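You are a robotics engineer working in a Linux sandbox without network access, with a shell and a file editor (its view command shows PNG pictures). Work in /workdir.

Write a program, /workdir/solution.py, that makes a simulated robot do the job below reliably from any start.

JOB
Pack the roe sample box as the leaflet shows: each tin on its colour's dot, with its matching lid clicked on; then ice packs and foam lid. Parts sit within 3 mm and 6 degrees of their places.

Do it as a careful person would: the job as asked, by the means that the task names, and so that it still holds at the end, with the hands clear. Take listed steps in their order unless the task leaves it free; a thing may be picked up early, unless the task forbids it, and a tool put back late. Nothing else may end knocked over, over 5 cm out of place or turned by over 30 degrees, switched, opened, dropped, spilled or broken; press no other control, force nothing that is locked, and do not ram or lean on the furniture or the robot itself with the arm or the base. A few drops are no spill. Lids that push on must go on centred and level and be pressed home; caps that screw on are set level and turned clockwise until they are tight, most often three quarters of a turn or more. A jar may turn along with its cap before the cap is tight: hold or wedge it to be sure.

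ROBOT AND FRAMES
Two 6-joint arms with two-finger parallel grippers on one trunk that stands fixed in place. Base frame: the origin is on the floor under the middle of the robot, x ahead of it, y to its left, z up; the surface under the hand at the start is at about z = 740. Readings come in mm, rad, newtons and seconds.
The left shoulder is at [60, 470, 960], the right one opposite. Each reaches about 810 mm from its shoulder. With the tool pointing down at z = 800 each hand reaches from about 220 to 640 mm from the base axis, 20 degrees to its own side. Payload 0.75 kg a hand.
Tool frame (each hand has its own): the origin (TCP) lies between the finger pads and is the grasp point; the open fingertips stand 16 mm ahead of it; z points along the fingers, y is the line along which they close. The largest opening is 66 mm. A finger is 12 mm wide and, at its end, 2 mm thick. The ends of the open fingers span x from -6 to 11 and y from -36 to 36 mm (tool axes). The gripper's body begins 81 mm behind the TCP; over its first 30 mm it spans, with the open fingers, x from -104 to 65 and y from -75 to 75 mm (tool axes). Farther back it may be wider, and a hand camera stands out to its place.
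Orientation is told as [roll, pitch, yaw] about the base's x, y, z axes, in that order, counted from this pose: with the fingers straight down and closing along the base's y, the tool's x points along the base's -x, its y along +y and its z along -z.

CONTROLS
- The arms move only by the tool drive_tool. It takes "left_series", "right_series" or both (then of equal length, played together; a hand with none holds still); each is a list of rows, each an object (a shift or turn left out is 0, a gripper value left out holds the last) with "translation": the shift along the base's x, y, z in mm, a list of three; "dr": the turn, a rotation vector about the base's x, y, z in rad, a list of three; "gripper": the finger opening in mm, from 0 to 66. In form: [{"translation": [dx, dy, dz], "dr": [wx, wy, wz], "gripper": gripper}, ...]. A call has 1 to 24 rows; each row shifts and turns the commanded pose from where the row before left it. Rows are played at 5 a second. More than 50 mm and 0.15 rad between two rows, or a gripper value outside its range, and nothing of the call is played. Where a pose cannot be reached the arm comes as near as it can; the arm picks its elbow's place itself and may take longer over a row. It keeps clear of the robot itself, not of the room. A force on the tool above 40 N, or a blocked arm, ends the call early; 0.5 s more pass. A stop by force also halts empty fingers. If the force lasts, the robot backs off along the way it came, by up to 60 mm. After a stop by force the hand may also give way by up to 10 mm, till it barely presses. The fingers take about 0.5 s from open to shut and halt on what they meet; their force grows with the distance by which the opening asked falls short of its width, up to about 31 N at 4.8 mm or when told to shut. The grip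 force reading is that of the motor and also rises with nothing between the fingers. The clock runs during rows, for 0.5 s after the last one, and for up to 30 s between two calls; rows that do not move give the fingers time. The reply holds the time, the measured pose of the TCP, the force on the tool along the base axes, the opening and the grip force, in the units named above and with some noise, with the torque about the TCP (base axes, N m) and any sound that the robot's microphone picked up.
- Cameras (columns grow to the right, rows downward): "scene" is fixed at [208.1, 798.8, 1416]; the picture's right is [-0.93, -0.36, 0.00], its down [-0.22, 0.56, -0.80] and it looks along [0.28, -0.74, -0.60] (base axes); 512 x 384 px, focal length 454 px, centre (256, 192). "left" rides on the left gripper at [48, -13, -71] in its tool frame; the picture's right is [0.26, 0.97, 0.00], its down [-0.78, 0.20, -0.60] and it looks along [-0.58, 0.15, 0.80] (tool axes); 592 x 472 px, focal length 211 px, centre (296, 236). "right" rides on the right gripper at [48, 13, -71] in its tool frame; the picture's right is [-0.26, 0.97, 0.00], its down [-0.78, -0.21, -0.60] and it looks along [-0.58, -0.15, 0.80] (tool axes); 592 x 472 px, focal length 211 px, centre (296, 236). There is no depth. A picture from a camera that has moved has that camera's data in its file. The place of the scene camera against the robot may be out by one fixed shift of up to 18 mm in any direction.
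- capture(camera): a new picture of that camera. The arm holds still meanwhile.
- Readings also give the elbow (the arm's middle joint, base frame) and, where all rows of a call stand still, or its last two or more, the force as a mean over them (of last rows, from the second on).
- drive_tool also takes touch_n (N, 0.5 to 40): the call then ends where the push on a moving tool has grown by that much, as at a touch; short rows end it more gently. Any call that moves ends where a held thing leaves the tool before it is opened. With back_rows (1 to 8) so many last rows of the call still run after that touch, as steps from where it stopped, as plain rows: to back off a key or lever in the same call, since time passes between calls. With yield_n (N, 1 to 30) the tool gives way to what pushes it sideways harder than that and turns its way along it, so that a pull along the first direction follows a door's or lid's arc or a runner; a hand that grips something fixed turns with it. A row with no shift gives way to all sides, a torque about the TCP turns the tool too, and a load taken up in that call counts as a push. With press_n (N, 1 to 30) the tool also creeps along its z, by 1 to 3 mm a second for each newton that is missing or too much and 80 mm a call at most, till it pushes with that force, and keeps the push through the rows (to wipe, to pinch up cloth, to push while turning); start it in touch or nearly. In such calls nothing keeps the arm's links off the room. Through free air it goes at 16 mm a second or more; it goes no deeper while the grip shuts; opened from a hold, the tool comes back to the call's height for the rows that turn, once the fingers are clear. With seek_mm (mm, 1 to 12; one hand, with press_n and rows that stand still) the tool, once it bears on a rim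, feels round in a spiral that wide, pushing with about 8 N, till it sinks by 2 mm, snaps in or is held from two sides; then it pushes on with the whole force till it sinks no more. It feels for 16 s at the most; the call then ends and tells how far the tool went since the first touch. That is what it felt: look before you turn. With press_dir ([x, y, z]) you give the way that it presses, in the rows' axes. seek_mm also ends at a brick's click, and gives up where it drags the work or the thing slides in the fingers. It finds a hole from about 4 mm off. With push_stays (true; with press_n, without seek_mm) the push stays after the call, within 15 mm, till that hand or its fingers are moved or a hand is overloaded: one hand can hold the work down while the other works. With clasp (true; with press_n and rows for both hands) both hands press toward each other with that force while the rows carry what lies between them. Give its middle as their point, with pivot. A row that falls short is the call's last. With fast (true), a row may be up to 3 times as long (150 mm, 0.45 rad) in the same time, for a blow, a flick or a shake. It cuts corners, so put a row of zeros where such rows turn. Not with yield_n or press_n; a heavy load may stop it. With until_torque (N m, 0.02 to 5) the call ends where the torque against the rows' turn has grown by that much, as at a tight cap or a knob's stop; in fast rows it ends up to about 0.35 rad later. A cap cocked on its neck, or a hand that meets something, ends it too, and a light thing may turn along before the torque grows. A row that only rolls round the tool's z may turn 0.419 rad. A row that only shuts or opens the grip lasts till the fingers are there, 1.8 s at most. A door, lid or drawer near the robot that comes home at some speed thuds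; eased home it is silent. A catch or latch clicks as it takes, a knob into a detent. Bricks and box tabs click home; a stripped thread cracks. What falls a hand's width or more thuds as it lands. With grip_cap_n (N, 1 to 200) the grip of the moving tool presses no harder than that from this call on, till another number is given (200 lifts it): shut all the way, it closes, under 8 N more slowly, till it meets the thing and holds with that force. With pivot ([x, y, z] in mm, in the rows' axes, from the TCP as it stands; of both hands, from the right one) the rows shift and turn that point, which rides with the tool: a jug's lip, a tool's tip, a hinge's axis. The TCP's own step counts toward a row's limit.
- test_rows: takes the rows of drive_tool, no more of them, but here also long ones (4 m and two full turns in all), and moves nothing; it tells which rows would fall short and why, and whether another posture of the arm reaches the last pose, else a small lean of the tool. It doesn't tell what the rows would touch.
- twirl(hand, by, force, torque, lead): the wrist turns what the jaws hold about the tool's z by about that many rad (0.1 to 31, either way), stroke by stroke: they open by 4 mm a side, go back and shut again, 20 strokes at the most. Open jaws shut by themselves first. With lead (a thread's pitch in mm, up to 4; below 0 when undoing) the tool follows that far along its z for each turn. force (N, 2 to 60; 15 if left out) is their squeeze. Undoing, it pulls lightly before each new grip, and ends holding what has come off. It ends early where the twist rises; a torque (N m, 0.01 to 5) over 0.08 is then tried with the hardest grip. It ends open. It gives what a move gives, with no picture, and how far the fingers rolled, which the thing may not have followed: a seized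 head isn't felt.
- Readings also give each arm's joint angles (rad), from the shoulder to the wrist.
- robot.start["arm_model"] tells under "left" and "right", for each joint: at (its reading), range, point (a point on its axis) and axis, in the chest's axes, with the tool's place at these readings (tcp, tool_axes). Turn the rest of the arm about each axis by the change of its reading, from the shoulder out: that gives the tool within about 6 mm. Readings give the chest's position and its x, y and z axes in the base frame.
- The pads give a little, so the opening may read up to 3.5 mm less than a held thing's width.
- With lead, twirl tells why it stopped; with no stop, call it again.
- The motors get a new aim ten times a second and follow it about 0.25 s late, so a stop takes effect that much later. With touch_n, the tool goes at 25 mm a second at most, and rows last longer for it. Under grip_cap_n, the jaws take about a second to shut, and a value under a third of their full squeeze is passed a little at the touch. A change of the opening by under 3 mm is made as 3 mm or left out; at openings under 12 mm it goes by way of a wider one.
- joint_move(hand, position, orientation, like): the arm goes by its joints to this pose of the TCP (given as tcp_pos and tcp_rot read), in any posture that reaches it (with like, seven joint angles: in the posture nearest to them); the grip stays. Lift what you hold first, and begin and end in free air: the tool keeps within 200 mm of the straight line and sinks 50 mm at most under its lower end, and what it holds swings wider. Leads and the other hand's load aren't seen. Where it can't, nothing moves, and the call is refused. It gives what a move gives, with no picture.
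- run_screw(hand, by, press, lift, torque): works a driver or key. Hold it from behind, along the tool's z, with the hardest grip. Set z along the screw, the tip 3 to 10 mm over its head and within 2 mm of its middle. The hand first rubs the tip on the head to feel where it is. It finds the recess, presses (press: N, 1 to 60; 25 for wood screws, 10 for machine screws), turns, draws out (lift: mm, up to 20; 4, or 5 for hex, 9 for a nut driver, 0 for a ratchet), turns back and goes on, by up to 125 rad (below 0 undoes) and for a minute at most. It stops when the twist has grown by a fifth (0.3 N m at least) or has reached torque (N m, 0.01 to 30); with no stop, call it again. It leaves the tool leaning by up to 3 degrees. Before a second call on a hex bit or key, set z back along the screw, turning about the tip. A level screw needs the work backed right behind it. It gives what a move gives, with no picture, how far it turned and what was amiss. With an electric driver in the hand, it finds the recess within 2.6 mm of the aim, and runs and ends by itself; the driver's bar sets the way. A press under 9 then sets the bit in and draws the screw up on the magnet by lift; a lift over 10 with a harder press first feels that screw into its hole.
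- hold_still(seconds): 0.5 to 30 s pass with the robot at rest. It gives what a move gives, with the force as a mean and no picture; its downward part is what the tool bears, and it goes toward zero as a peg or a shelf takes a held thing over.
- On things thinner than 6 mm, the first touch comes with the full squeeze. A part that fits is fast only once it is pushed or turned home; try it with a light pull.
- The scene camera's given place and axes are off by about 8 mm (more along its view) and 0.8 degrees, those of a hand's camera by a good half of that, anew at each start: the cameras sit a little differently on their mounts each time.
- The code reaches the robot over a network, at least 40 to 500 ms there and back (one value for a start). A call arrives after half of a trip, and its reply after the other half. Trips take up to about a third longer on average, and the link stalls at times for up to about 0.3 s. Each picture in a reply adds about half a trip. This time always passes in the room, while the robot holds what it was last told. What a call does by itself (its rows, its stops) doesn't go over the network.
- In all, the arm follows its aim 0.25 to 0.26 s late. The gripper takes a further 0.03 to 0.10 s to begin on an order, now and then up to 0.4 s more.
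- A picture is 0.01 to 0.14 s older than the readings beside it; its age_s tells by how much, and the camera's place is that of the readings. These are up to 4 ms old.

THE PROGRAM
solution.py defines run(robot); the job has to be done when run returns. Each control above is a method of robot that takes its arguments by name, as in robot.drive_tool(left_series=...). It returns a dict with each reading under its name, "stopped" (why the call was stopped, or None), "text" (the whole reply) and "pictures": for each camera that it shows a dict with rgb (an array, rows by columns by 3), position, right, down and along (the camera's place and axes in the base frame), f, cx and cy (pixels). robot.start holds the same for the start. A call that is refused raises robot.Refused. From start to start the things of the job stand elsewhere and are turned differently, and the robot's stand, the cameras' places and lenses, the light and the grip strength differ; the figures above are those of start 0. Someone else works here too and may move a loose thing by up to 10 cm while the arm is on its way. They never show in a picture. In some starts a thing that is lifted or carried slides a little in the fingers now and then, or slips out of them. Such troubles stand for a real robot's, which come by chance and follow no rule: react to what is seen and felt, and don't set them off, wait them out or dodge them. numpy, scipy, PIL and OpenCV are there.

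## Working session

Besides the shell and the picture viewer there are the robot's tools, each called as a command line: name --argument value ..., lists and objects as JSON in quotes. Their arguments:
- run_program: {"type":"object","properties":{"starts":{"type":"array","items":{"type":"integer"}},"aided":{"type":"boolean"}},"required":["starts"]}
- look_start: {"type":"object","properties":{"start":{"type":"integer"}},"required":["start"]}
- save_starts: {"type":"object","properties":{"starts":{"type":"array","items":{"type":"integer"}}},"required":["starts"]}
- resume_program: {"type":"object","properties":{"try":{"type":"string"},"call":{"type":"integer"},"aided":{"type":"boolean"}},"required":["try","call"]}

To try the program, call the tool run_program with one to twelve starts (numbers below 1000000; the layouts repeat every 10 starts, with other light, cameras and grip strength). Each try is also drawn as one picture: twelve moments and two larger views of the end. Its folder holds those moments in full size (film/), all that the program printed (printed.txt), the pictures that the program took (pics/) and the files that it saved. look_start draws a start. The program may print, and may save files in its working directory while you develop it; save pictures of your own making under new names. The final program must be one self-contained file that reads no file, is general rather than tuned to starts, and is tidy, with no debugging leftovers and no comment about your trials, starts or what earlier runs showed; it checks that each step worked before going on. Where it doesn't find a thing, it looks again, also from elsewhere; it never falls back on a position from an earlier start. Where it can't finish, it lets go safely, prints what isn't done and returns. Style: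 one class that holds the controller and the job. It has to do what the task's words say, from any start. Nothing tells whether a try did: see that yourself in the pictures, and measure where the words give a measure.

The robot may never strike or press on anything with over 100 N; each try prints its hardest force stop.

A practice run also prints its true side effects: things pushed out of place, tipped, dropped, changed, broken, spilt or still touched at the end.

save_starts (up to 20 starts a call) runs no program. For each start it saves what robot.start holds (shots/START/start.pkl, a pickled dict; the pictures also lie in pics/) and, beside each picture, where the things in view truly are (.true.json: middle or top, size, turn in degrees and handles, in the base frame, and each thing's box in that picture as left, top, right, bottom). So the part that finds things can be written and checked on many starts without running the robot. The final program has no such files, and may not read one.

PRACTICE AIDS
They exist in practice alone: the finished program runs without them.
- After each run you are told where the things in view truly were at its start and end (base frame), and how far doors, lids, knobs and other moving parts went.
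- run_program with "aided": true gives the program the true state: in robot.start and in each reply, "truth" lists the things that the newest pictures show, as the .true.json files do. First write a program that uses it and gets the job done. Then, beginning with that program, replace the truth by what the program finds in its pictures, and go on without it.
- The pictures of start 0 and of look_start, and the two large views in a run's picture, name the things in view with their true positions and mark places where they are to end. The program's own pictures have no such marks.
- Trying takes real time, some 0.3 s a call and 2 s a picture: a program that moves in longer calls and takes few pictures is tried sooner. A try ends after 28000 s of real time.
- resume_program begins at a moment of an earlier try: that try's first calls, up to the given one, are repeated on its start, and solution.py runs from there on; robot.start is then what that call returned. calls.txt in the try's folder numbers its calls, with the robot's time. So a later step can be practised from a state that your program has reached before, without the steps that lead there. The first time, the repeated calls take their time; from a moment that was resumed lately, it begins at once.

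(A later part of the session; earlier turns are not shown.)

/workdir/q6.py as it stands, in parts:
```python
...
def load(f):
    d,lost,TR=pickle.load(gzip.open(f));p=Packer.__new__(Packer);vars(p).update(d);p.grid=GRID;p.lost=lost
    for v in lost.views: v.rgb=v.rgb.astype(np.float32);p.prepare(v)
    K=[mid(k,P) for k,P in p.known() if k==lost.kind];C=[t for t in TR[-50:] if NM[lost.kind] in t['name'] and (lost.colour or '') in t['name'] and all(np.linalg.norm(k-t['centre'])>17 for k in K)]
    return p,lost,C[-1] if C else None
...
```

View /workdir/v/a.png

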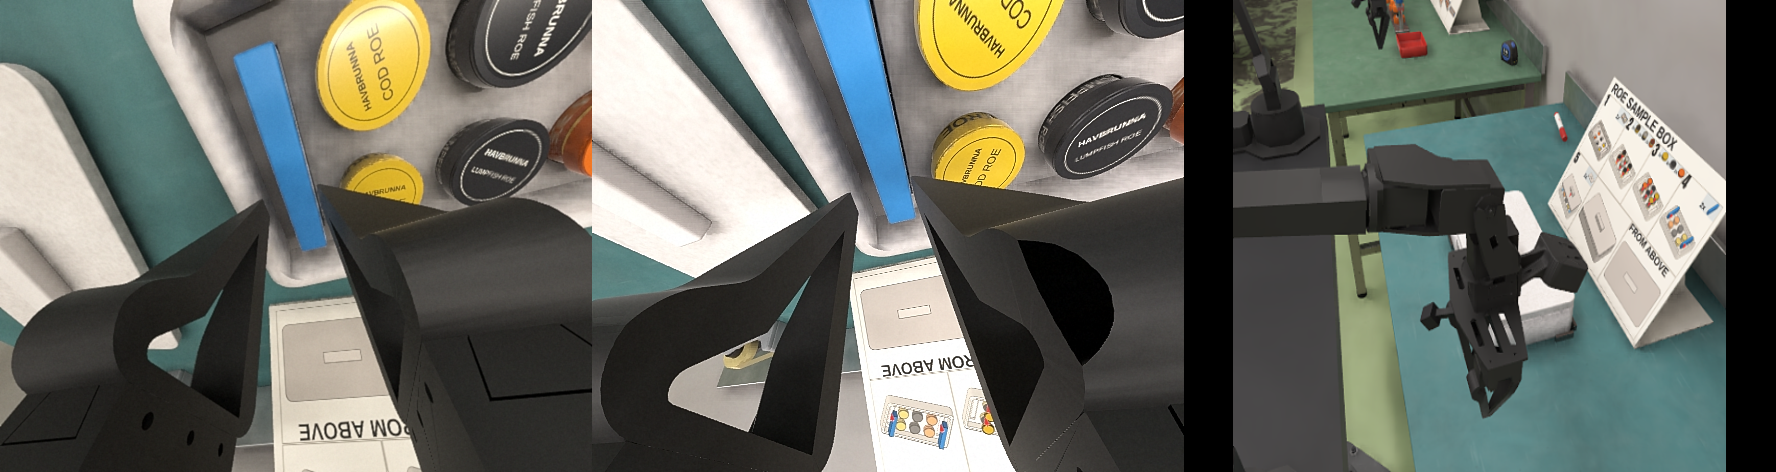

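run_program --starts '[81252,82369,83470,84581,85692,86703,87814,88925,89036,90147,91258,92379]'

```text
start 81252: the program ran to its end; ended at 1161 s after 753 calls; force stops 0; side effects: none; picture: runs/062_start81252/film.png
truly, at the start (base frame, mm): orange roe tin middle [620.0, 256.0, 757.0], turned -94.0 degrees; orange roe tin middle [541.0, 173.0, 757.0], turned -134.0 degrees; black roe tin middle [466.0, 371.0, 757.0], turned -11.0 degrees; black roe tin middle [698.0, 243.0, 757.0], turned 52.0 degrees; yellow roe tin middle [534.0, 282.0, 757.0], turned 138.0 degrees; yellow roe tin middle [447.0, 177.0, 757.0], turned 24.0 degrees; small ice pack middle [308.0, -111.0, 760.0], turned -74.0 degrees; small ice pack middle [401.0, -167.0, 760.0], turned 112.0 degrees; foam box lid middle [482.0, -495.0, 762.0], turned -146.0 degrees; orange tin lid middle [364.0, 311.0, 746.0], turned -122.0 degrees; orange tin lid middle [383.0, 23.0, 746.0], turned -105.0 degrees; black tin lid middle [639.0, 405.0, 746.0], turned -14.0 degrees; black tin lid middle [330.0, 143.0, 746.0], turned 87.0 degrees; yellow tin lid middle [447.0, 465.0, 746.0], turned -172.0 degrees; yellow tin lid middle [448.0, 266.0, 746.0], turned -86.0 degrees; foam sample box middle [545.0, -50.0, 771.0], turned -90.0 degrees
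truly, at the end (base frame, mm): orange roe tin middle [508.0, 22.0, 771.0], turned -108.0 degrees; orange roe tin middle [578.0, 23.0, 771.0], turned -104.0 degrees; black roe tin middle [507.0, -47.0, 771.0], turned -111.0 degrees; black roe tin middle [578.0, -48.0, 771.0], turned 8.0 degrees; yellow roe tin middle [578.0, -118.0, 771.0], turned -35.0 degrees; small ice pack middle [542.0, 75.0, 774.0], turned 180.0 degrees; foam box lid middle [542.0, -48.0, 817.0], turned 90.0 degrees; orange tin lid middle [508.0, 22.0, 784.0], turned -96.0 degrees; orange tin lid middle [578.0, 23.0, 784.0], turned -105.0 degrees; black tin lid middle [507.0, -47.0, 784.0], turned -57.0 degrees; black tin lid middle [578.0, -48.0, 784.0], turned 73.0 degrees; yellow tin lid middle [578.0, -118.0, 784.0], turned 130.0 degrees
Trying again at step 7: it did not go in
Trying again at step 8: it was not where it had been seen
Trying again at step 9: it did not go in

start 82369: the program ran to its end; ended at 1374 s after 788 calls; force stops 0; side effects: none; picture: runs/062_start82369/film.png
truly, at the start (base frame, mm): orange roe tin middle [435.0, 111.0, 757.0], turned -158.0 degrees; orange roe tin middle [637.0, 232.0, 757.0], turned -116.0 degrees; black roe tin middle [699.0, 350.0, 757.0], turned -59.0 degrees; black roe tin middle [603.0, 97.0, 757.0], turned 178.0 degrees; yellow roe tin middle [423.0, 319.0, 757.0], turned 157.0 degrees; yellow roe tin middle [675.0, 75.0, 757.0], turned -161.0 degrees; small ice pack middle [361.0, -97.0, 760.0], turned -166.0 degrees; small ice pack middle [365.0, -285.0, 760.0], turned -159.0 degrees; foam box lid middle [527.0, -529.0, 762.0], turned 162.0 degrees; orange tin lid middle [354.0, 3.0, 746.0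], turned -60.0 degrees; orange tin lid middle [361.0, 200.0, 746.0], turned 10.0 degrees; black tin lid middle [457.0, 230.0, 746.0], turned -132.0 degrees; black tin lid middle [341.0, 84.0, 746.0], turned -5.0 degrees; yellow tin lid middle [339.0, 347.0, 746.0], turned -58.0 degrees; yellow tin lid middle [521.0, 85.0, 746.0], turned 0.0 degrees; foam sample box middle [545.0, -150.0, 771.0], turned -90.0 degrees
truly, at the end (base frame, mm): black roe tin middle [581.0, -149.0, 771.0], turned -166.0 degrees; yellow roe tin middle [582.0, -218.0, 771.0], turned 53.0 degrees; small ice pack middle [546.0, -27.0, 774.0], turned -180.0 degrees; small ice pack middle [547.0, -270.0, 774.0], turned 180.0 degrees; foam box lid middle [546.0, -149.0, 817.0], turned -90.0 degrees; orange tin lid middle [511.0, -78.0, 784.0], turned -106.0 degrees; black tin lid middle [581.0, -149.0, 784.0], turned 169.0 degrees; black tin lid middle [511.0, -149.0, 784.0], turned -33.0 degrees; yellow tin lid middle [582.0, -218.0, 785.0], turned -177.0 degrees; yellow tin lid middle [511.0, -219.0, 785.0], turned -57.0 degrees; foam sample box middle [547.0, -148.0, 771.0], turned -90.0 degrees

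start 83470: the program ran to its end; ended at 1190 s after 766 calls; force stops 0; side effects: none; picture: runs/062_start83470/film.png
truly, at the start (base frame, mm): orange roe tin middle [610.0, 222.0, 757.0], turned -104.0 degrees; orange roe tin middle [347.0, -46.0, 757.0], turned 19.0 degrees; black roe tin middle [518.0, 229.0, 757.0], turned 9.0 degrees; black roe tin middle [571.0, 125.0, 757.0], turned -61.0 degrees; yellow roe tin middle [627.0, 322.0, 757.0], turned 77.0 degrees; yellow roe tin middle [294.0, 214.0, 757.0], turned -66.0 degrees; small ice pack middle [431.0, 148.0, 760.0], turned -162.0 degrees; small ice pack middle [316.0, -174.0, 760.0], turned -153.0 degrees; foam box lid middle [526.0, -493.0, 762.0], turned -19.0 degrees; orange tin lid middle [480.0, 311.0, 746.0], turned 82.0 degrees; orange tin lid middle [640.0, 421.0, 746.0], turned 80.0 degrees; black tin lid middle [383.0, 262.0, 746.0], turned 75.0 degrees; black tin lid middle [265.0, -90.0, 746.0], turned -14.0 degrees; yellow tin lid middle [307.0, 79.0, 746.0], turned 115.0 degrees; yellow tin lid middle [400.0, 353.0, 746.0], turned -64.0 degrees; foam sample box middle [495.0, -100.0, 771.0], turned -90.0 degrees
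truly, at the end (base frame, mm): orange roe tin middle [531.0, -28.0, 771.0], turned -150.0 degrees; black roe tin middle [463.0, -97.0, 771.0], turned -83.0 degrees; black roe tin middle [533.0, -97.0, 771.0], turned -92.0 degrees; yellow roe tin middle [531.0, -168.0, 771.0], turned -107.0 degrees; small ice pack middle [498.0, 24.0, 774.0], turned -180.0 degrees; foam box lid middle [497.0, -98.0, 817.0], turned 90.0 degrees; orange tin lid middle [531.0, -28.0, 784.0], turned 112.0 degrees; orange tin lid middle [462.0, -28.0, 784.0], turned 50.0 degrees; black tin lid middle [533.0, -97.0, 784.0], turned 59.0 degrees; black tin lid middle [463.0, -97.0, 784.0], turned -101.0 degrees; yellow tin lid middle [531.0, -168.0, 784.0], turned 101.0 degrees
Trying again at step 3: it was not where it had been seen
Trying again at step 4: something is in the way
Trying again at step 7: it did not go in

start 84581: the program ran to its end; ended at 1257 s after 831 calls; force stops 0; side effects: none; picture: runs/062_start84581/film.png
truly, at the start (base frame, mm): orange roe tin middle [572.0, 336.0, 757.0], turned 36.0 degrees; orange roe tin middle [504.0, 60.0, 757.0], turned 20.0 degrees; black roe tin middle [404.0, 102.0, 757.0], turned 63.0 degrees; black roe tin middle [649.0, 134.0, 757.0], turned 110.0 degrees; yellow roe tin middle [462.0, 242.0, 757.0], turned 40.0 degrees; yellow roe tin middle [296.0, -46.0, 757.0], turned -145.0 degrees; small ice pack middle [323.0, -147.0, 760.0], turned -169.0 degrees; small ice pack middle [317.0, -228.0, 760.0], turned -26.0 degrees; foam box lid middle [447.0, -585.0, 762.0], turned 19.0 degrees; orange tin lid middle [274.0, 302.0, 746.0], turned 173.0 degrees; orange tin lid middle [727.0, 253.0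, 746.0], turned -35.0 degrees; black tin lid middle [312.0, 210.0, 746.0], turned 11.0 degrees; black tin lid middle [301.0, 88.0, 746.0], turned -60.0 degrees; yellow tin lid middle [477.0, 371.0, 746.0], turned 169.0 degrees; yellow tin lid middle [546.0, 170.0, 746.0], turned 146.0 degrees; foam sample box middle [495.0, -150.0, 771.0], turned -90.0 degrees
truly, at the end (base frame, mm): orange roe tin middle [531.0, -78.0, 771.0], turned 91.0 degrees; black roe tin middle [532.0, -148.0, 771.0], turned 32.0 degrees; small ice pack middle [497.0, -270.0, 774.0], turned 180.0 degrees; small ice pack middle [497.0, -26.0, 774.0], turned 180.0 degrees; foam box lid middle [498.0, -148.0, 817.0], turned 90.0 degrees; orange tin lid middle [462.0, -78.0, 784.0], turned -156.0 degrees; orange tin lid middle [531.0, -78.0, 784.0], turned -124.0 degrees; black tin lid middle [462.0, -148.0, 784.0], turned -63.0 degrees; black tin lid middle [532.0, -148.0, 784.0], turned -104.0 degrees; foam sample box middle [497.0, -148.0, 771.0], turned -90.0 degrees
Trying again at step 6: it slipped out of the fingers

start 85692: the program ran to its end; ended at 1177 s after 802 calls; force stops 0; side effects: none; picture: runs/062_start85692/film.png
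truly, at the start (base frame, mm): orange roe tin middle [620.0, 255.0, 757.0], turned -94.0 degrees; orange roe tin middle [541.0, 172.0, 757.0], turned -134.0 degrees; black roe tin middle [466.0, 371.0, 757.0], turned -11.0 degrees; black roe tin middle [698.0, 242.0, 757.0], turned 52.0 degrees; yellow roe tin middle [534.0, 282.0, 757.0], turned 138.0 degrees; yellow roe tin middle [447.0, 177.0, 757.0], turned 24.0 degrees; small ice pack middle [308.0, -111.0, 760.0], turned -74.0 degrees; small ice pack middle [401.0, -167.0, 760.0], turned 112.0 degrees; foam box lid middle [482.0, -496.0, 762.0], turned -146.0 degrees; orange tin lid middle [364.0, 310.0, 746.0], turned -122.0 degrees; orange tin lid middle [383.0, 23.0, 746.0], turned -105.0 degrees; black tin lid middle [639.0, 405.0, 746.0], turned -14.0 degrees; black tin lid middle [330.0, 143.0, 746.0], turned 87.0 degrees; yellow tin lid middle [447.0, 465.0, 746.0], turned -172.0 degrees; yellow tin lid middle [448.0, 265.0, 746.0], turned -86.0 degrees; foam sample box middle [545.0, -50.0, 771.0], turned -90.0 degrees
truly, at the end (base frame, mm): orange roe tin middle [510.0, 22.0, 771.0], turned -93.0 degrees; orange roe tin middle [580.0, 22.0, 771.0], turned -107.0 degrees; black roe tin middle [580.0, -48.0, 771.0], turned 53.0 degrees; black roe tin middle [510.0, -49.0, 771.0], turned 8.0 degrees; yellow roe tin middle [580.0, -118.0, 771.0], turned -63.0 degrees; small ice pack middle [544.0, 73.0, 774.0], turned -180.0 degrees; foam box lid middle [546.0, -47.0, 817.0], turned 90.0 degrees; orange tin lid middle [510.0, 21.0, 785.0], turned -60.0 degrees; orange tin lid middle [580.0, 22.0, 784.0], turned -105.0 degrees; black tin lid middle [510.0, -49.0, 784.0], turned -116.0 degrees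; black tin lid middle [580.0, -48.0, 784.0], turned 75.0 degrees; yellow tin lid middle [580.0, -118.0, 785.0], turned 68.0 degrees
Trying again at step 1: it did not go in
Trying again at step 2: it was not where it had been seen
Trying again at step 7: it did not go in
Trying again at step 9: it did not go in

start 86703: the program ran to its end; ended at 968 s after 668 calls; force stops 0; side effects: none; picture: runs/062_start86703/film.png
truly, at the start (base frame, mm): orange roe tin middle [567.0, 360.0, 757.0], turned -89.0 degrees; orange roe tin middle [643.0, 422.0, 757.0], turned -177.0 degrees; black roe tin middle [495.0, 331.0, 757.0], turned 146.0 degrees; black roe tin middle [731.0, 272.0, 757.0], turned -8.0 degrees; yellow roe tin middle [564.0, 471.0, 757.0], turned 108.0 degrees; yellow roe tin middle [301.0, 168.0, 757.0], turned -118.0 degrees; small ice pack middle [275.0, -104.0, 760.0], turned 105.0 degrees; small ice pack middle [623.0, 6.0, 760.0], turned -85.0 degrees; foam box lid middle [458.0, -408.0, 762.0], turned -131.0 degrees; orange tin lid middle [310.0, 293.0, 746.0], turned 178.0 degrees; orange tin lid middle [329.0, 63.0, 746.0], turned 107.0 degrees; black tin lid middle [350.0, 421.0, 746.0], turned -12.0 degrees; black tin lid middle [400.0, 239.0, 746.0], turned -98.0 degrees; yellow tin lid middle [488.0, 207.0, 746.0], turned 84.0 degrees; yellow tin lid middle [403.0, 339.0, 746.0], turned -21.0 degrees; foam sample box middle [495.0, 0.0, 771.0], turned -90.0 degrees
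truly, at the end (base frame, mm): orange roe tin middle [458.0, 68.0, 771.0], turned -119.0 degrees; orange roe tin middle [527.0, 68.0, 771.0], turned 139.0 degrees; black roe tin middle [458.0, -2.0, 771.0], turned 131.0 degrees; black roe tin middle [528.0, -1.0, 771.0], turned -36.0 degrees; yellow roe tin middle [528.0, -71.0, 771.0], turned -162.0 degrees; small ice pack middle [494.0, 120.0, 774.0], turned 0.0 degrees; foam box lid middle [494.0, -2.0, 817.0], turned 90.0 degrees; orange tin lid middle [527.0, 68.0, 784.0], turned -124.0 degrees; orange tin lid middle [458.0, 68.0, 784.0], turned 124.0 degrees; black tin lid middle [528.0, -1.0, 784.0], turned 34.0 degrees; black tin lid middle [458.0, -2.0, 785.0], turned -99.0 degrees; yellow tin lid middle [528.0, -71.0, 785.0], turned -97.0 degrees
Trying again at step 12: it was not where it had been seen

start 87814: the program ran to its end; ended at 958 s after 686 calls; force stops 0; side effects: none; picture: runs/062_start87814/film.png
truly, at the start (base frame, mm): orange roe tin middle [379.0, 84.0, 757.0], turned -77.0 degrees; orange roe tin middle [514.0, -76.0, 757.0], turned -81.0 degrees; black roe tin middle [590.0, 115.0, 757.0], turned -47.0 degrees; black roe tin middle [647.0, -255.0, 757.0], turned -20.0 degrees; yellow roe tin middle [281.0, 15.0, 757.0], turned 66.0 degrees; yellow roe tin middle [512.0, 206.0, 757.0], turned -132.0 degrees; small ice pack middle [337.0, -241.0, 760.0], turned -93.0 degrees; small ice pack middle [324.0, -401.0, 760.0], turned 39.0 degrees; foam box lid middle [386.0, -681.0, 762.0], turned -80.0 degrees; orange tin lid middle [360.0, 231.0, 746.0], turned 153.0 degrees; orange tin lid middle [276.0, -226.0, 746.0], turned -164.0 degrees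; black tin lid middle [575.0, 18.0, 746.0], turned 25.0 degrees; black tin lid middle [291.0, -112.0, 746.0], turned 61.0 degrees; yellow tin lid middle [243.0, 112.0, 746.0], turned -52.0 degrees; yellow tin lid middle [383.0, -19.0, 746.0], turned 120.0 degrees; foam sample box middle [495.0, -300.0, 771.0], turned -90.0 degrees
truly, at the end (base frame, mm): orange roe tin middle [531.0, -231.0, 771.0], turned -110.0 degrees; small ice pack middle [498.0, -178.0, 774.0], turned -180.0 degrees; small ice pack middle [498.0, -423.0, 774.0], turned 0.0 degrees; foam box lid middle [496.0, -301.0, 817.0], turned 90.0 degrees; black tin lid middle [533.0, -300.0, 785.0], turned -50.0 degrees; black tin lid middle [461.0, -301.0, 784.0], turned 31.0 degrees; yellow tin lid middle [462.0, -372.0, 784.0], turned -171.0 degrees; yellow tin lid middle [533.0, -370.0, 784.0], turned 74.0 degrees; foam sample box middle [497.0, -301.0, 771.0], turned -90.0 degrees
Trying again at step 5: it was not where it had been seen

start 88925: the program ran to its end; ended at 1231 s after 855 calls; force stops 0; side effects: none; picture: runs/062_start88925/film.png
truly, at the start (base frame, mm): orange roe tin middle [554.0, 190.0, 757.0], turned -128.0 degrees; orange roe tin middle [552.0, 105.0, 757.0], turned 6.0 degrees; black roe tin middle [715.0, 213.0, 757.0], turned 118.0 degrees; black roe tin middle [633.0, 109.0, 757.0], turned -57.0 degrees; yellow roe tin middle [638.0, 297.0, 757.0], turned -99.0 degrees; yellow roe tin middle [552.0, 305.0, 757.0], turned -24.0 degrees; small ice pack middle [318.0, -94.0, 760.0], turned -83.0 degrees; small ice pack middle [397.0, -161.0, 760.0], turned 93.0 degrees; foam box lid middle [510.0, -538.0, 762.0], turned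 159.0 degrees; orange tin lid middle [338.0, 179.0, 746.0], turned 107.0 degrees; orange tin lid middle [458.0, 73.0, 746.0], turned -51.0 degrees; black tin lid middle [446.0, 325.0, 746.0], turned 176.0 degrees; black tin lid middle [333.0, 31.0, 746.0], turned -32.0 degrees; yellow tin lid middle [355.0, 309.0, 746.0], turned -107.0 degrees; yellow tin lid middle [443.0, 161.0, 746.0], turned -14.0 degrees; foam sample box middle [545.0, -150.0, 771.0], turned -90.0 degrees
truly, at the end (base frame, mm): black roe tin middle [577.0, -152.0, 771.0], turned 91.0 degrees; yellow roe tin middle [577.0, -222.0, 771.0], turned -53.0 degrees; small ice pack middle [543.0, -274.0, 774.0], turned 180.0 degrees; small ice pack middle [544.0, -30.0, 774.0], turned 0.0 degrees; foam box lid middle [543.0, -152.0, 817.0], turned -90.0 degrees; orange tin lid middle [578.0, -81.0, 784.0], turned 46.0 degrees; orange tin lid middle [508.0, -81.0, 784.0], turned -126.0 degrees; black tin lid middle [577.0, -152.0, 784.0], turned 117.0 degrees; black tin lid middle [507.0, -152.0, 784.0], turned -49.0 degrees; yellow tin lid middle [577.0, -222.0, 784.0], turned -122.0 degrees; yellow tin lid middle [509.0, -221.0, 785.0], turned -69.0 degrees; foam sample box middle [543.0, -152.0, 771.0], turned -90.0 degrees
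Trying again at step 8: it did not go in
Trying again at step 9: it slipped out of the fingers

start 89036: the program ran to its end; ended at 1018 s after 751 calls; force stops 0; side effects: none; picture: runs/062_start89036/film.png
truly, at the start (base frame, mm): orange roe tin middle [352.0, 313.0, 757.0], turned 54.0 degrees; orange roe tin middle [463.0, 479.0, 757.0], turned -164.0 degrees; black roe tin middle [505.0, 383.0, 757.0], turned -14.0 degrees; black roe tin middle [645.0, 216.0, 757.0], turned -13.0 degrees; yellow roe tin middle [616.0, 328.0, 757.0], turned 94.0 degrees; yellow roe tin middle [551.0, 197.0, 757.0], turned -143.0 degrees; small ice pack middle [376.0, -35.0, 760.0], turned 170.0 degrees; small ice pack middle [378.0, -161.0, 760.0], turned -107.0 degrees; foam box lid middle [536.0, -350.0, 762.0], turned 5.0 degrees; orange tin lid middle [397.0, 50.0, 746.0], turned 47.0 degrees; orange tin lid middle [388.0, 156.0, 746.0], turned 31.0 degrees; black tin lid middle [591.0, 418.0, 746.0], turned -34.0 degrees; black tin lid middle [481.0, 295.0, 746.0], turned 150.0 degrees; yellow tin lid middle [343.0, 467.0, 746.0], turned 43.0 degrees; yellow tin lid middle [746.0, 256.0, 746.0], turned -66.0 degrees; foam sample box middle [545.0, -50.0, 771.0], turned -90.0 degrees
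truly, at the end (base frame, mm): orange roe tin middle [581.0, 22.0, 771.0], turned -36.0 degrees; black roe tin middle [580.0, -49.0, 771.0], turned -130.0 degrees; yellow roe tin middle [581.0, -119.0, 771.0], turned 154.0 degrees; small ice pack middle [546.0, 73.0, 774.0], turned -180.0 degrees; foam box lid middle [545.0, -50.0, 817.0], turned 90.0 degrees; orange tin lid middle [510.0, 22.0, 784.0], turned 48.0 degrees; orange tin lid middle [581.0, 22.0, 785.0], turned 92.0 degrees; black tin lid middle [510.0, -49.0, 784.0], turned -140.0 degrees; black tin lid middle [581.0, -49.0, 785.0], turned 103.0 degrees; yellow tin lid middle [581.0, -118.0, 785.0], turned 160.0 degrees
Trying again at step 10: it did not go in

start 90147: the program ran to its end; ended at 1059 s after 698 calls; force stops 0; side effects: none; picture: runs/062_start90147/film.png
truly, at the start (base frame, mm): orange roe tin middle [537.0, 337.0, 757.0], turned -99.0 degrees; orange roe tin middle [578.0, 252.0, 757.0], turned 177.0 degrees; black roe tin middle [504.0, 166.0, 757.0], turned -141.0 degrees; black roe tin middle [678.0, 144.0, 757.0], turned -114.0 degrees; yellow roe tin middle [638.0, 327.0, 757.0], turned -164.0 degrees; yellow roe tin middle [424.0, 468.0, 757.0], turned -125.0 degrees; small ice pack middle [319.0, 120.0, 760.0], turned 176.0 degrees; small ice pack middle [320.0, -68.0, 760.0], turned 79.0 degrees; foam box lid middle [449.0, -442.0, 762.0], turned 123.0 degrees; orange tin lid middle [375.0, 260.0, 746.0], turned 103.0 degrees; orange tin lid middle [425.0, 181.0, 746.0], turned -9.0 degrees; black tin lid middle [457.0, 338.0, 746.0], turned -83.0 degrees; black tin lid middle [287.0, 196.0, 746.0], turned -51.0 degrees; yellow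 tin lid middle [303.0, 374.0, 746.0], turned -180.0 degrees; yellow tin lid middle [575.0, 423.0, 746.0], turned 135.0 degrees; foam sample box middle [495.0, -50.0, 771.0], turned -90.0 degrees
truly, at the end (base frame, mm): orange roe tin middle [532.0, 22.0, 771.0], turned -160.0 degrees; black roe tin middle [532.0, -48.0, 771.0], turned -110.0 degrees; black roe tin middle [462.0, -48.0, 771.0], turned -175.0 degrees; yellow roe tin middle [532.0, -118.0, 771.0], turned 128.0 degrees; small ice pack middle [498.0, 74.0, 774.0], turned -180.0 degrees; foam box lid middle [497.0, -48.0, 817.0], turned 90.0 degrees; orange tin lid middle [532.0, 22.0, 784.0], turned 28.0 degrees; orange tin lid middle [462.0, 22.0, 784.0], turned 5.0 degrees; black tin lid middle [462.0, -48.0, 784.0], turned -144.0 degrees; black tin lid middle [532.0, -48.0, 784.0], turned -100.0 degrees; yellow tin lid middle [533.0, -118.0, 785.0], turned -15.0 degrees

start 91258: the program ran to its end; ended at 1241 s after 851 calls; force stops 0; side effects: none; picture: runs/062_start91258/film.png
truly, at the start (base frame, mm): orange roe tin middle [649.0, 222.0, 757.0], turned 165.0 degrees; orange roe tin middle [421.0, 380.0, 757.0], turned -79.0 degrees; black roe tin middle [771.0, 311.0, 757.0], turned 139.0 degrees; black roe tin middle [516.0, 198.0, 757.0], turned -163.0 degrees; yellow roe tin middle [676.0, 299.0, 757.0], turned 73.0 degrees; yellow roe tin middle [373.0, 301.0, 757.0], turned -89.0 degrees; small ice pack middle [274.0, -95.0, 760.0], turned 88.0 degrees; small ice pack middle [367.0, -79.0, 760.0], turned 93.0 degrees; foam box lid middle [526.0, -467.0, 762.0], turned -84.0 degrees; orange tin lid middle [343.0, 142.0, 746.0], turned 123.0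 degrees; orange tin lid middle [511.0, 116.0, 746.0], turned -59.0 degrees; black tin lid middle [295.0, 397.0, 746.0], turned 80.0 degrees; black tin lid middle [291.0, 31.0, 746.0], turned 47.0 degrees; yellow tin lid middle [294.0, 226.0, 746.0], turned -83.0 degrees; yellow tin lid middle [560.0, 276.0, 746.0], turned 179.0 degrees; foam sample box middle [495.0, -100.0, 771.0], turned -90.0 degrees
truly, at the end (base frame, mm): orange roe tin middle [531.0, -29.0, 771.0], turned 135.0 degrees; black roe tin middle [461.0, -98.0, 771.0], turned 136.0 degrees; black roe tin middle [531.0, -99.0, 771.0], turned -161.0 degrees; yellow roe tin middle [530.0, -169.0, 771.0], turned 122.0 degrees; small ice pack middle [497.0, 23.0, 774.0], turned -1.0 degrees; foam box lid middle [496.0, -99.0, 817.0], turned -90.0 degrees; orange tin lid middle [531.0, -29.0, 784.0], turned 100.0 degrees; orange tin lid middle [461.0, -28.0, 784.0], turned -30.0 degrees; black tin lid middle [531.0, -99.0, 784.0], turned 96.0 degrees; black tin lid middle [461.0, -98.0, 784.0], turned 17.0 degrees; yellow tin lid middle [530.0, -169.0, 784.0], turned -113.0 degrees
Trying again at step 14: it slipped out of the fingers

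start 92379: the program ran to its end; ended at 1250 s after 899 calls; force stops 0; side effects: none; picture: runs/062_start92379/film.png
truly, at the start (base frame, mm): orange roe tin middle [435.0, 111.0, 757.0], turned -158.0 degrees; orange roe tin middle [637.0, 232.0, 757.0], turned -116.0 degrees; black roe tin middle [699.0, 350.0, 757.0], turned -59.0 degrees; black roe tin middle [603.0, 97.0, 757.0], turned 178.0 degrees; yellow roe tin middle [423.0, 319.0, 757.0], turned 157.0 degrees; yellow roe tin middle [675.0, 75.0, 757.0], turned -161.0 degrees; small ice pack middle [361.0, -97.0, 760.0], turned -166.0 degrees; small ice pack middle [365.0, -285.0, 760.0], turned -159.0 degrees; foam box lid middle [527.0, -529.0, 762.0], turned 162.0 degrees; orange tin lid middle [354.0, 3.0, 746.0], turned -60.0 degrees; orange tin lid middle [361.0, 200.0, 746.0], turned 10.0 degrees; black tin lid middle [457.0, 230.0, 746.0], turned -132.0 degrees; black tin lid middle [341.0, 84.0, 746.0], turned -5.0 degrees; yellow tin lid middle [339.0, 347.0, 746.0], turned -58.0 degrees; yellow tin lid middle [521.0, 85.0, 746.0], turned 0.0 degrees; foam sample box middle [545.0, -150.0, 771.0], turned -90.0 degrees
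truly, at the end (base frame, mm): black roe tin middle [581.0, -150.0, 771.0], turned -146.0 degrees; yellow roe tin middle [580.0, -220.0, 771.0], turned 125.0 degrees; small ice pack middle [545.0, -27.0, 774.0], turned -180.0 degrees; small ice pack middle [545.0, -272.0, 774.0], turned -179.0 degrees; foam box lid middle [547.0, -149.0, 817.0], turned -90.0 degrees; orange tin lid middle [510.0, -80.0, 785.0], turned -105.0 degrees; orange tin lid middle [581.0, -80.0, 784.0], turned -34.0 degrees; black tin lid middle [581.0, -150.0, 784.0], turned 170.0 degrees; black tin lid middle [510.0, -150.0, 784.0], turned -48.0 degrees; yellow tin lid middle [580.0, -220.0, 784.0], turned -178.0 degrees; yellow tin lid middle [510.0, -221.0, 784.0], turned -59.0 degrees; foam sample box middle [546.0, -150.0, 771.0], turned -90.0 degrees
Trying again at step 1: it did not go in
Trying again at step 2: it did not go in
Trying again at step 2: it did not go in
Trying again at step 2: it did not go in
Trying again at step 5: it was not where it had been seen
Trying again at step 11: it did not go in
```

```bash
cd /workdir && cat > /tmp/mo3.py <<'E'
import sys,glob,os,cv2,numpy as np,json
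run=sys.argv[1];tiles=[]
for d in sorted(glob.glob('/workdir/runs/%s_*'%run)):
    s=d.split('start')[1]
    P=sorted(glob.glob(d+'/pics/*.png'),key=lambda s:int(os.path.basename(s).split('_')[0]))
    good=[];yel=[]
    for f in P[-110:]:
        im=cv2.imread(f).astype(int);b,g,r=im[...,0],im[...,1],im[...,2]
        B=(b>1.2*g)&(b>1.5*r)&(b>40);Y=(r>1.8*b)&(r>120)&(g>0.72*r)&(r>g);warm=((r>1.6*b)&(r>120)).sum()
        J=json.load(open(f[:-4]+'.json'))
        if B.sum()>800 and warm>4000:
            good.append((f,J['position'][2]))
            near=cv2.dilate(cv2.erode(Y.astype(np.uint8),np.ones((7,7))),np.ones((61,61)))>0
            if (near&B).sum()>500: yel.append(f)
    for f in (max(good[-2:],key=lambda x:x[1])[0],yel[-1] if yel else P[-1]):
        im=cv2.imread(f)[:390,60:520].copy();cv2.putText(im,s+' '+os.path.basename(f)[:5],(5,26),0,0.9,(0,0,255),2);tiles.append(cv2.resize(im,(300,254),interpolation=cv2.INTER_AREA))
while len(tiles)%6: tiles.append(0*tiles[0])
cv2.imwrite('/workdir/v/a.png',np.vstack([np.hstack(tiles[k:k+6]) for k in range(0,len(tiles),6)]))
E
python3 /tmp/mo3.py 062
```

```text
(no output)
```

View /workdir/v/a.png

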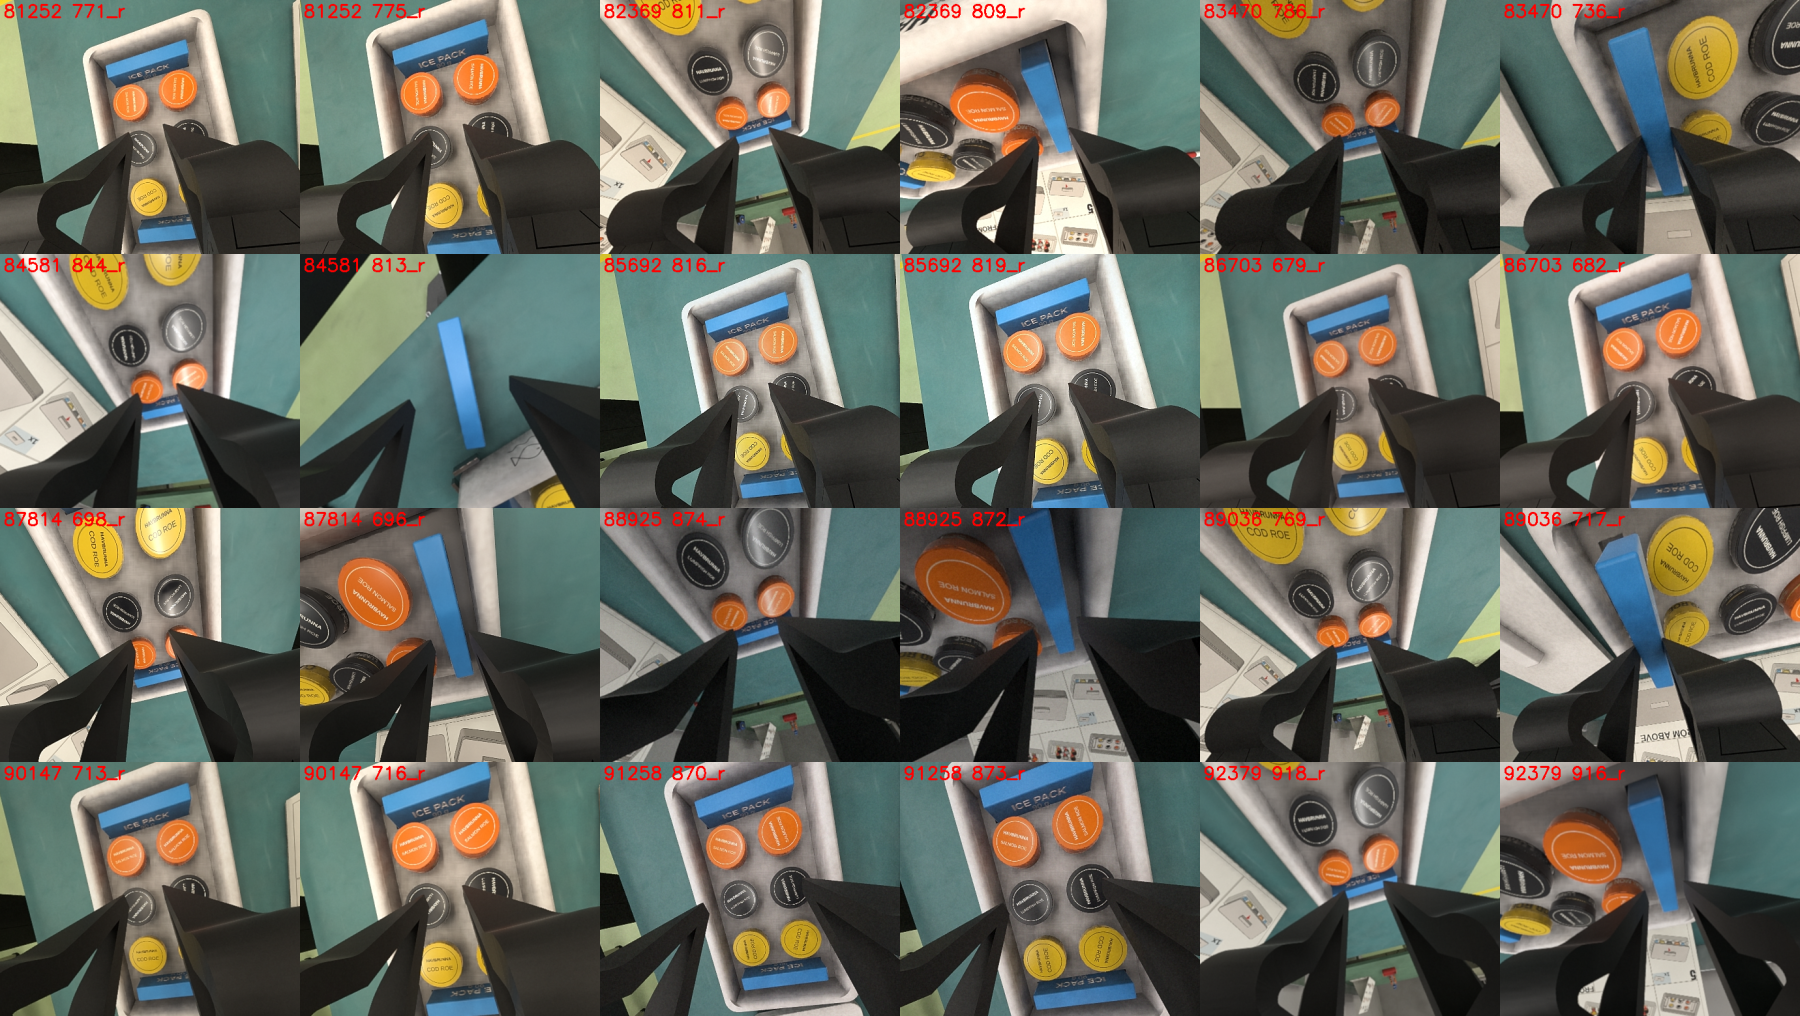

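```bash
cd /workdir && python3 - <<'E'
import glob,os,cv2,numpy as np
ims=[]
for s,n in (('83470',736),('89036',717)):
    P=sorted(glob.glob('runs/062_start%s/pics/*.png'%s),key=lambda s:int(os.path.basename(s).split('_')[0]))
    later=[f for f in P if int(os.path.basename(f).split('_')[0])>n and 'right' in f][:4]
    row=[]
    for f in later:
        im=cv2.imread(f);cv2.putText(im,s+' '+os.path.basename(f),(5,26),0,0.9,(0,0,255),2);row.append(cv2.resize(im,(400,319),interpolation=cv2.INTER_AREA))
    ims.append(np.hstack(row))
cv2.imwrite('v/a.png',np.vstack(ims))
E
cat runs/061_*/printed.txt runs/062_*/printed.txt | sed 's/.*: //' | sort | uniq -c; grep -c "Not packed" runs/06[12]_*/printed.txt | grep -v ':0'; cmp solution.py keep/solution_final_d.py && cmp solution.py runs/062_start92379/solution.py && echo same; grep -nE "open\(|pickle|imwrite|truth|TODO|debug|start [0-9]|^import|^from|^class |print\(" solution.py; python3 -m pyflakes solution.py 2>&1 | head -5
```

```text
     24 it did not go in
      2 it does not show in the fingers
      7 it slipped out of the fingers
     11 it was not where it had been seen
      1 something is in the way
same
6:from collections import Counter
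7:from contextlib import suppress
8:from itertools import product
9:from types import SimpleNamespace as Record
11:import cv2
12:import numpy as np
13:from scipy.spatial.transform import Rotation
160:class Packer:
636:        agreed = cv2.morphologyEx(agreed, cv2.MORPH_OPEN, np.ones((9, 9))) | self.footprint("box", self.box_pose(), 40)
700:        self.bare &= ~self.footprint(thing.kind, upright(place, TABLE))
789:            pale &= ~self.footprint("cover", cover.pose, 40)
799:    def footprint(self, kind, place, margin=0.0):
1377:            self.bare |= self.footprint(thing.kind, thing.pose, 4)
1436:            self.bare &= ~self.footprint(held.kind, place, 40)
1911:                print(f"Trying again at step {len(self.steps) - stage + 1}: {mishap}")
1931:            print(f"Not packed: {', '.join(left) or 'everything'} ({trouble})")
python3.13: No module named pyflakes
```

View /workdir/v/a.png

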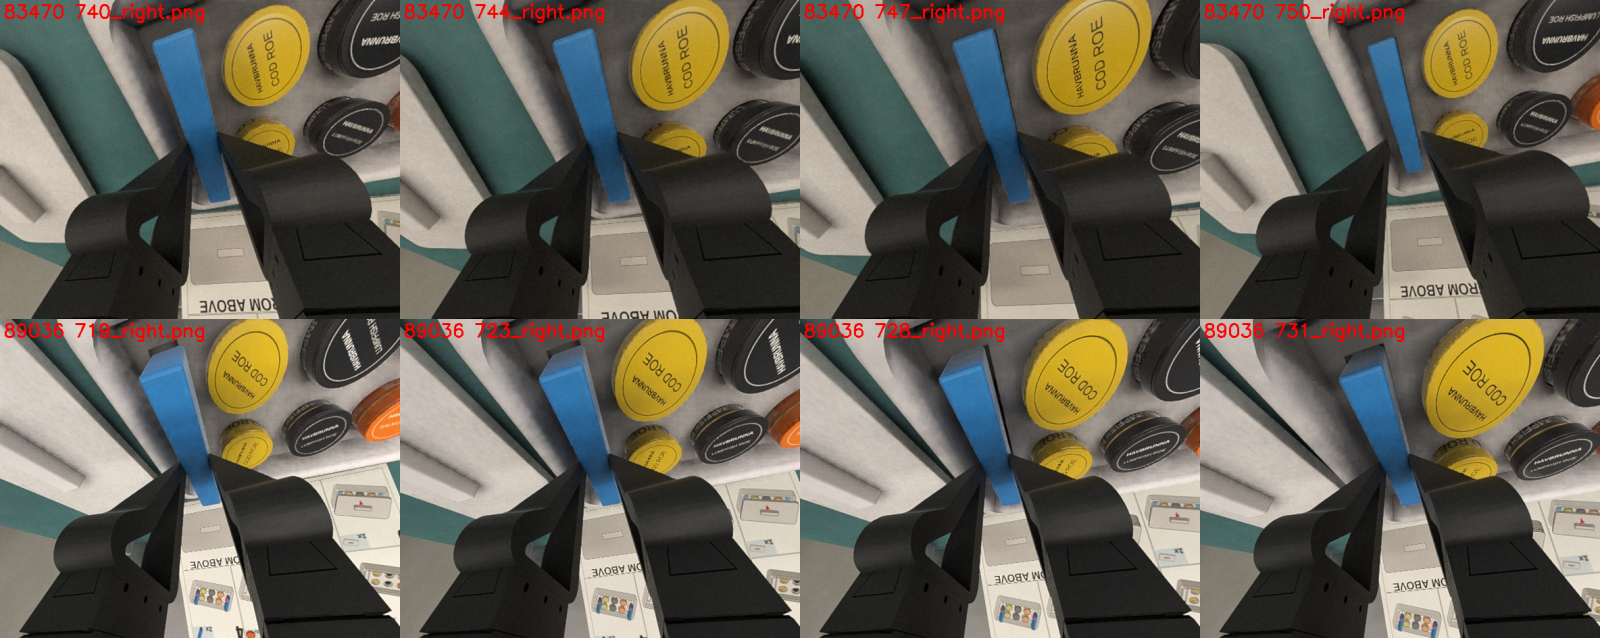

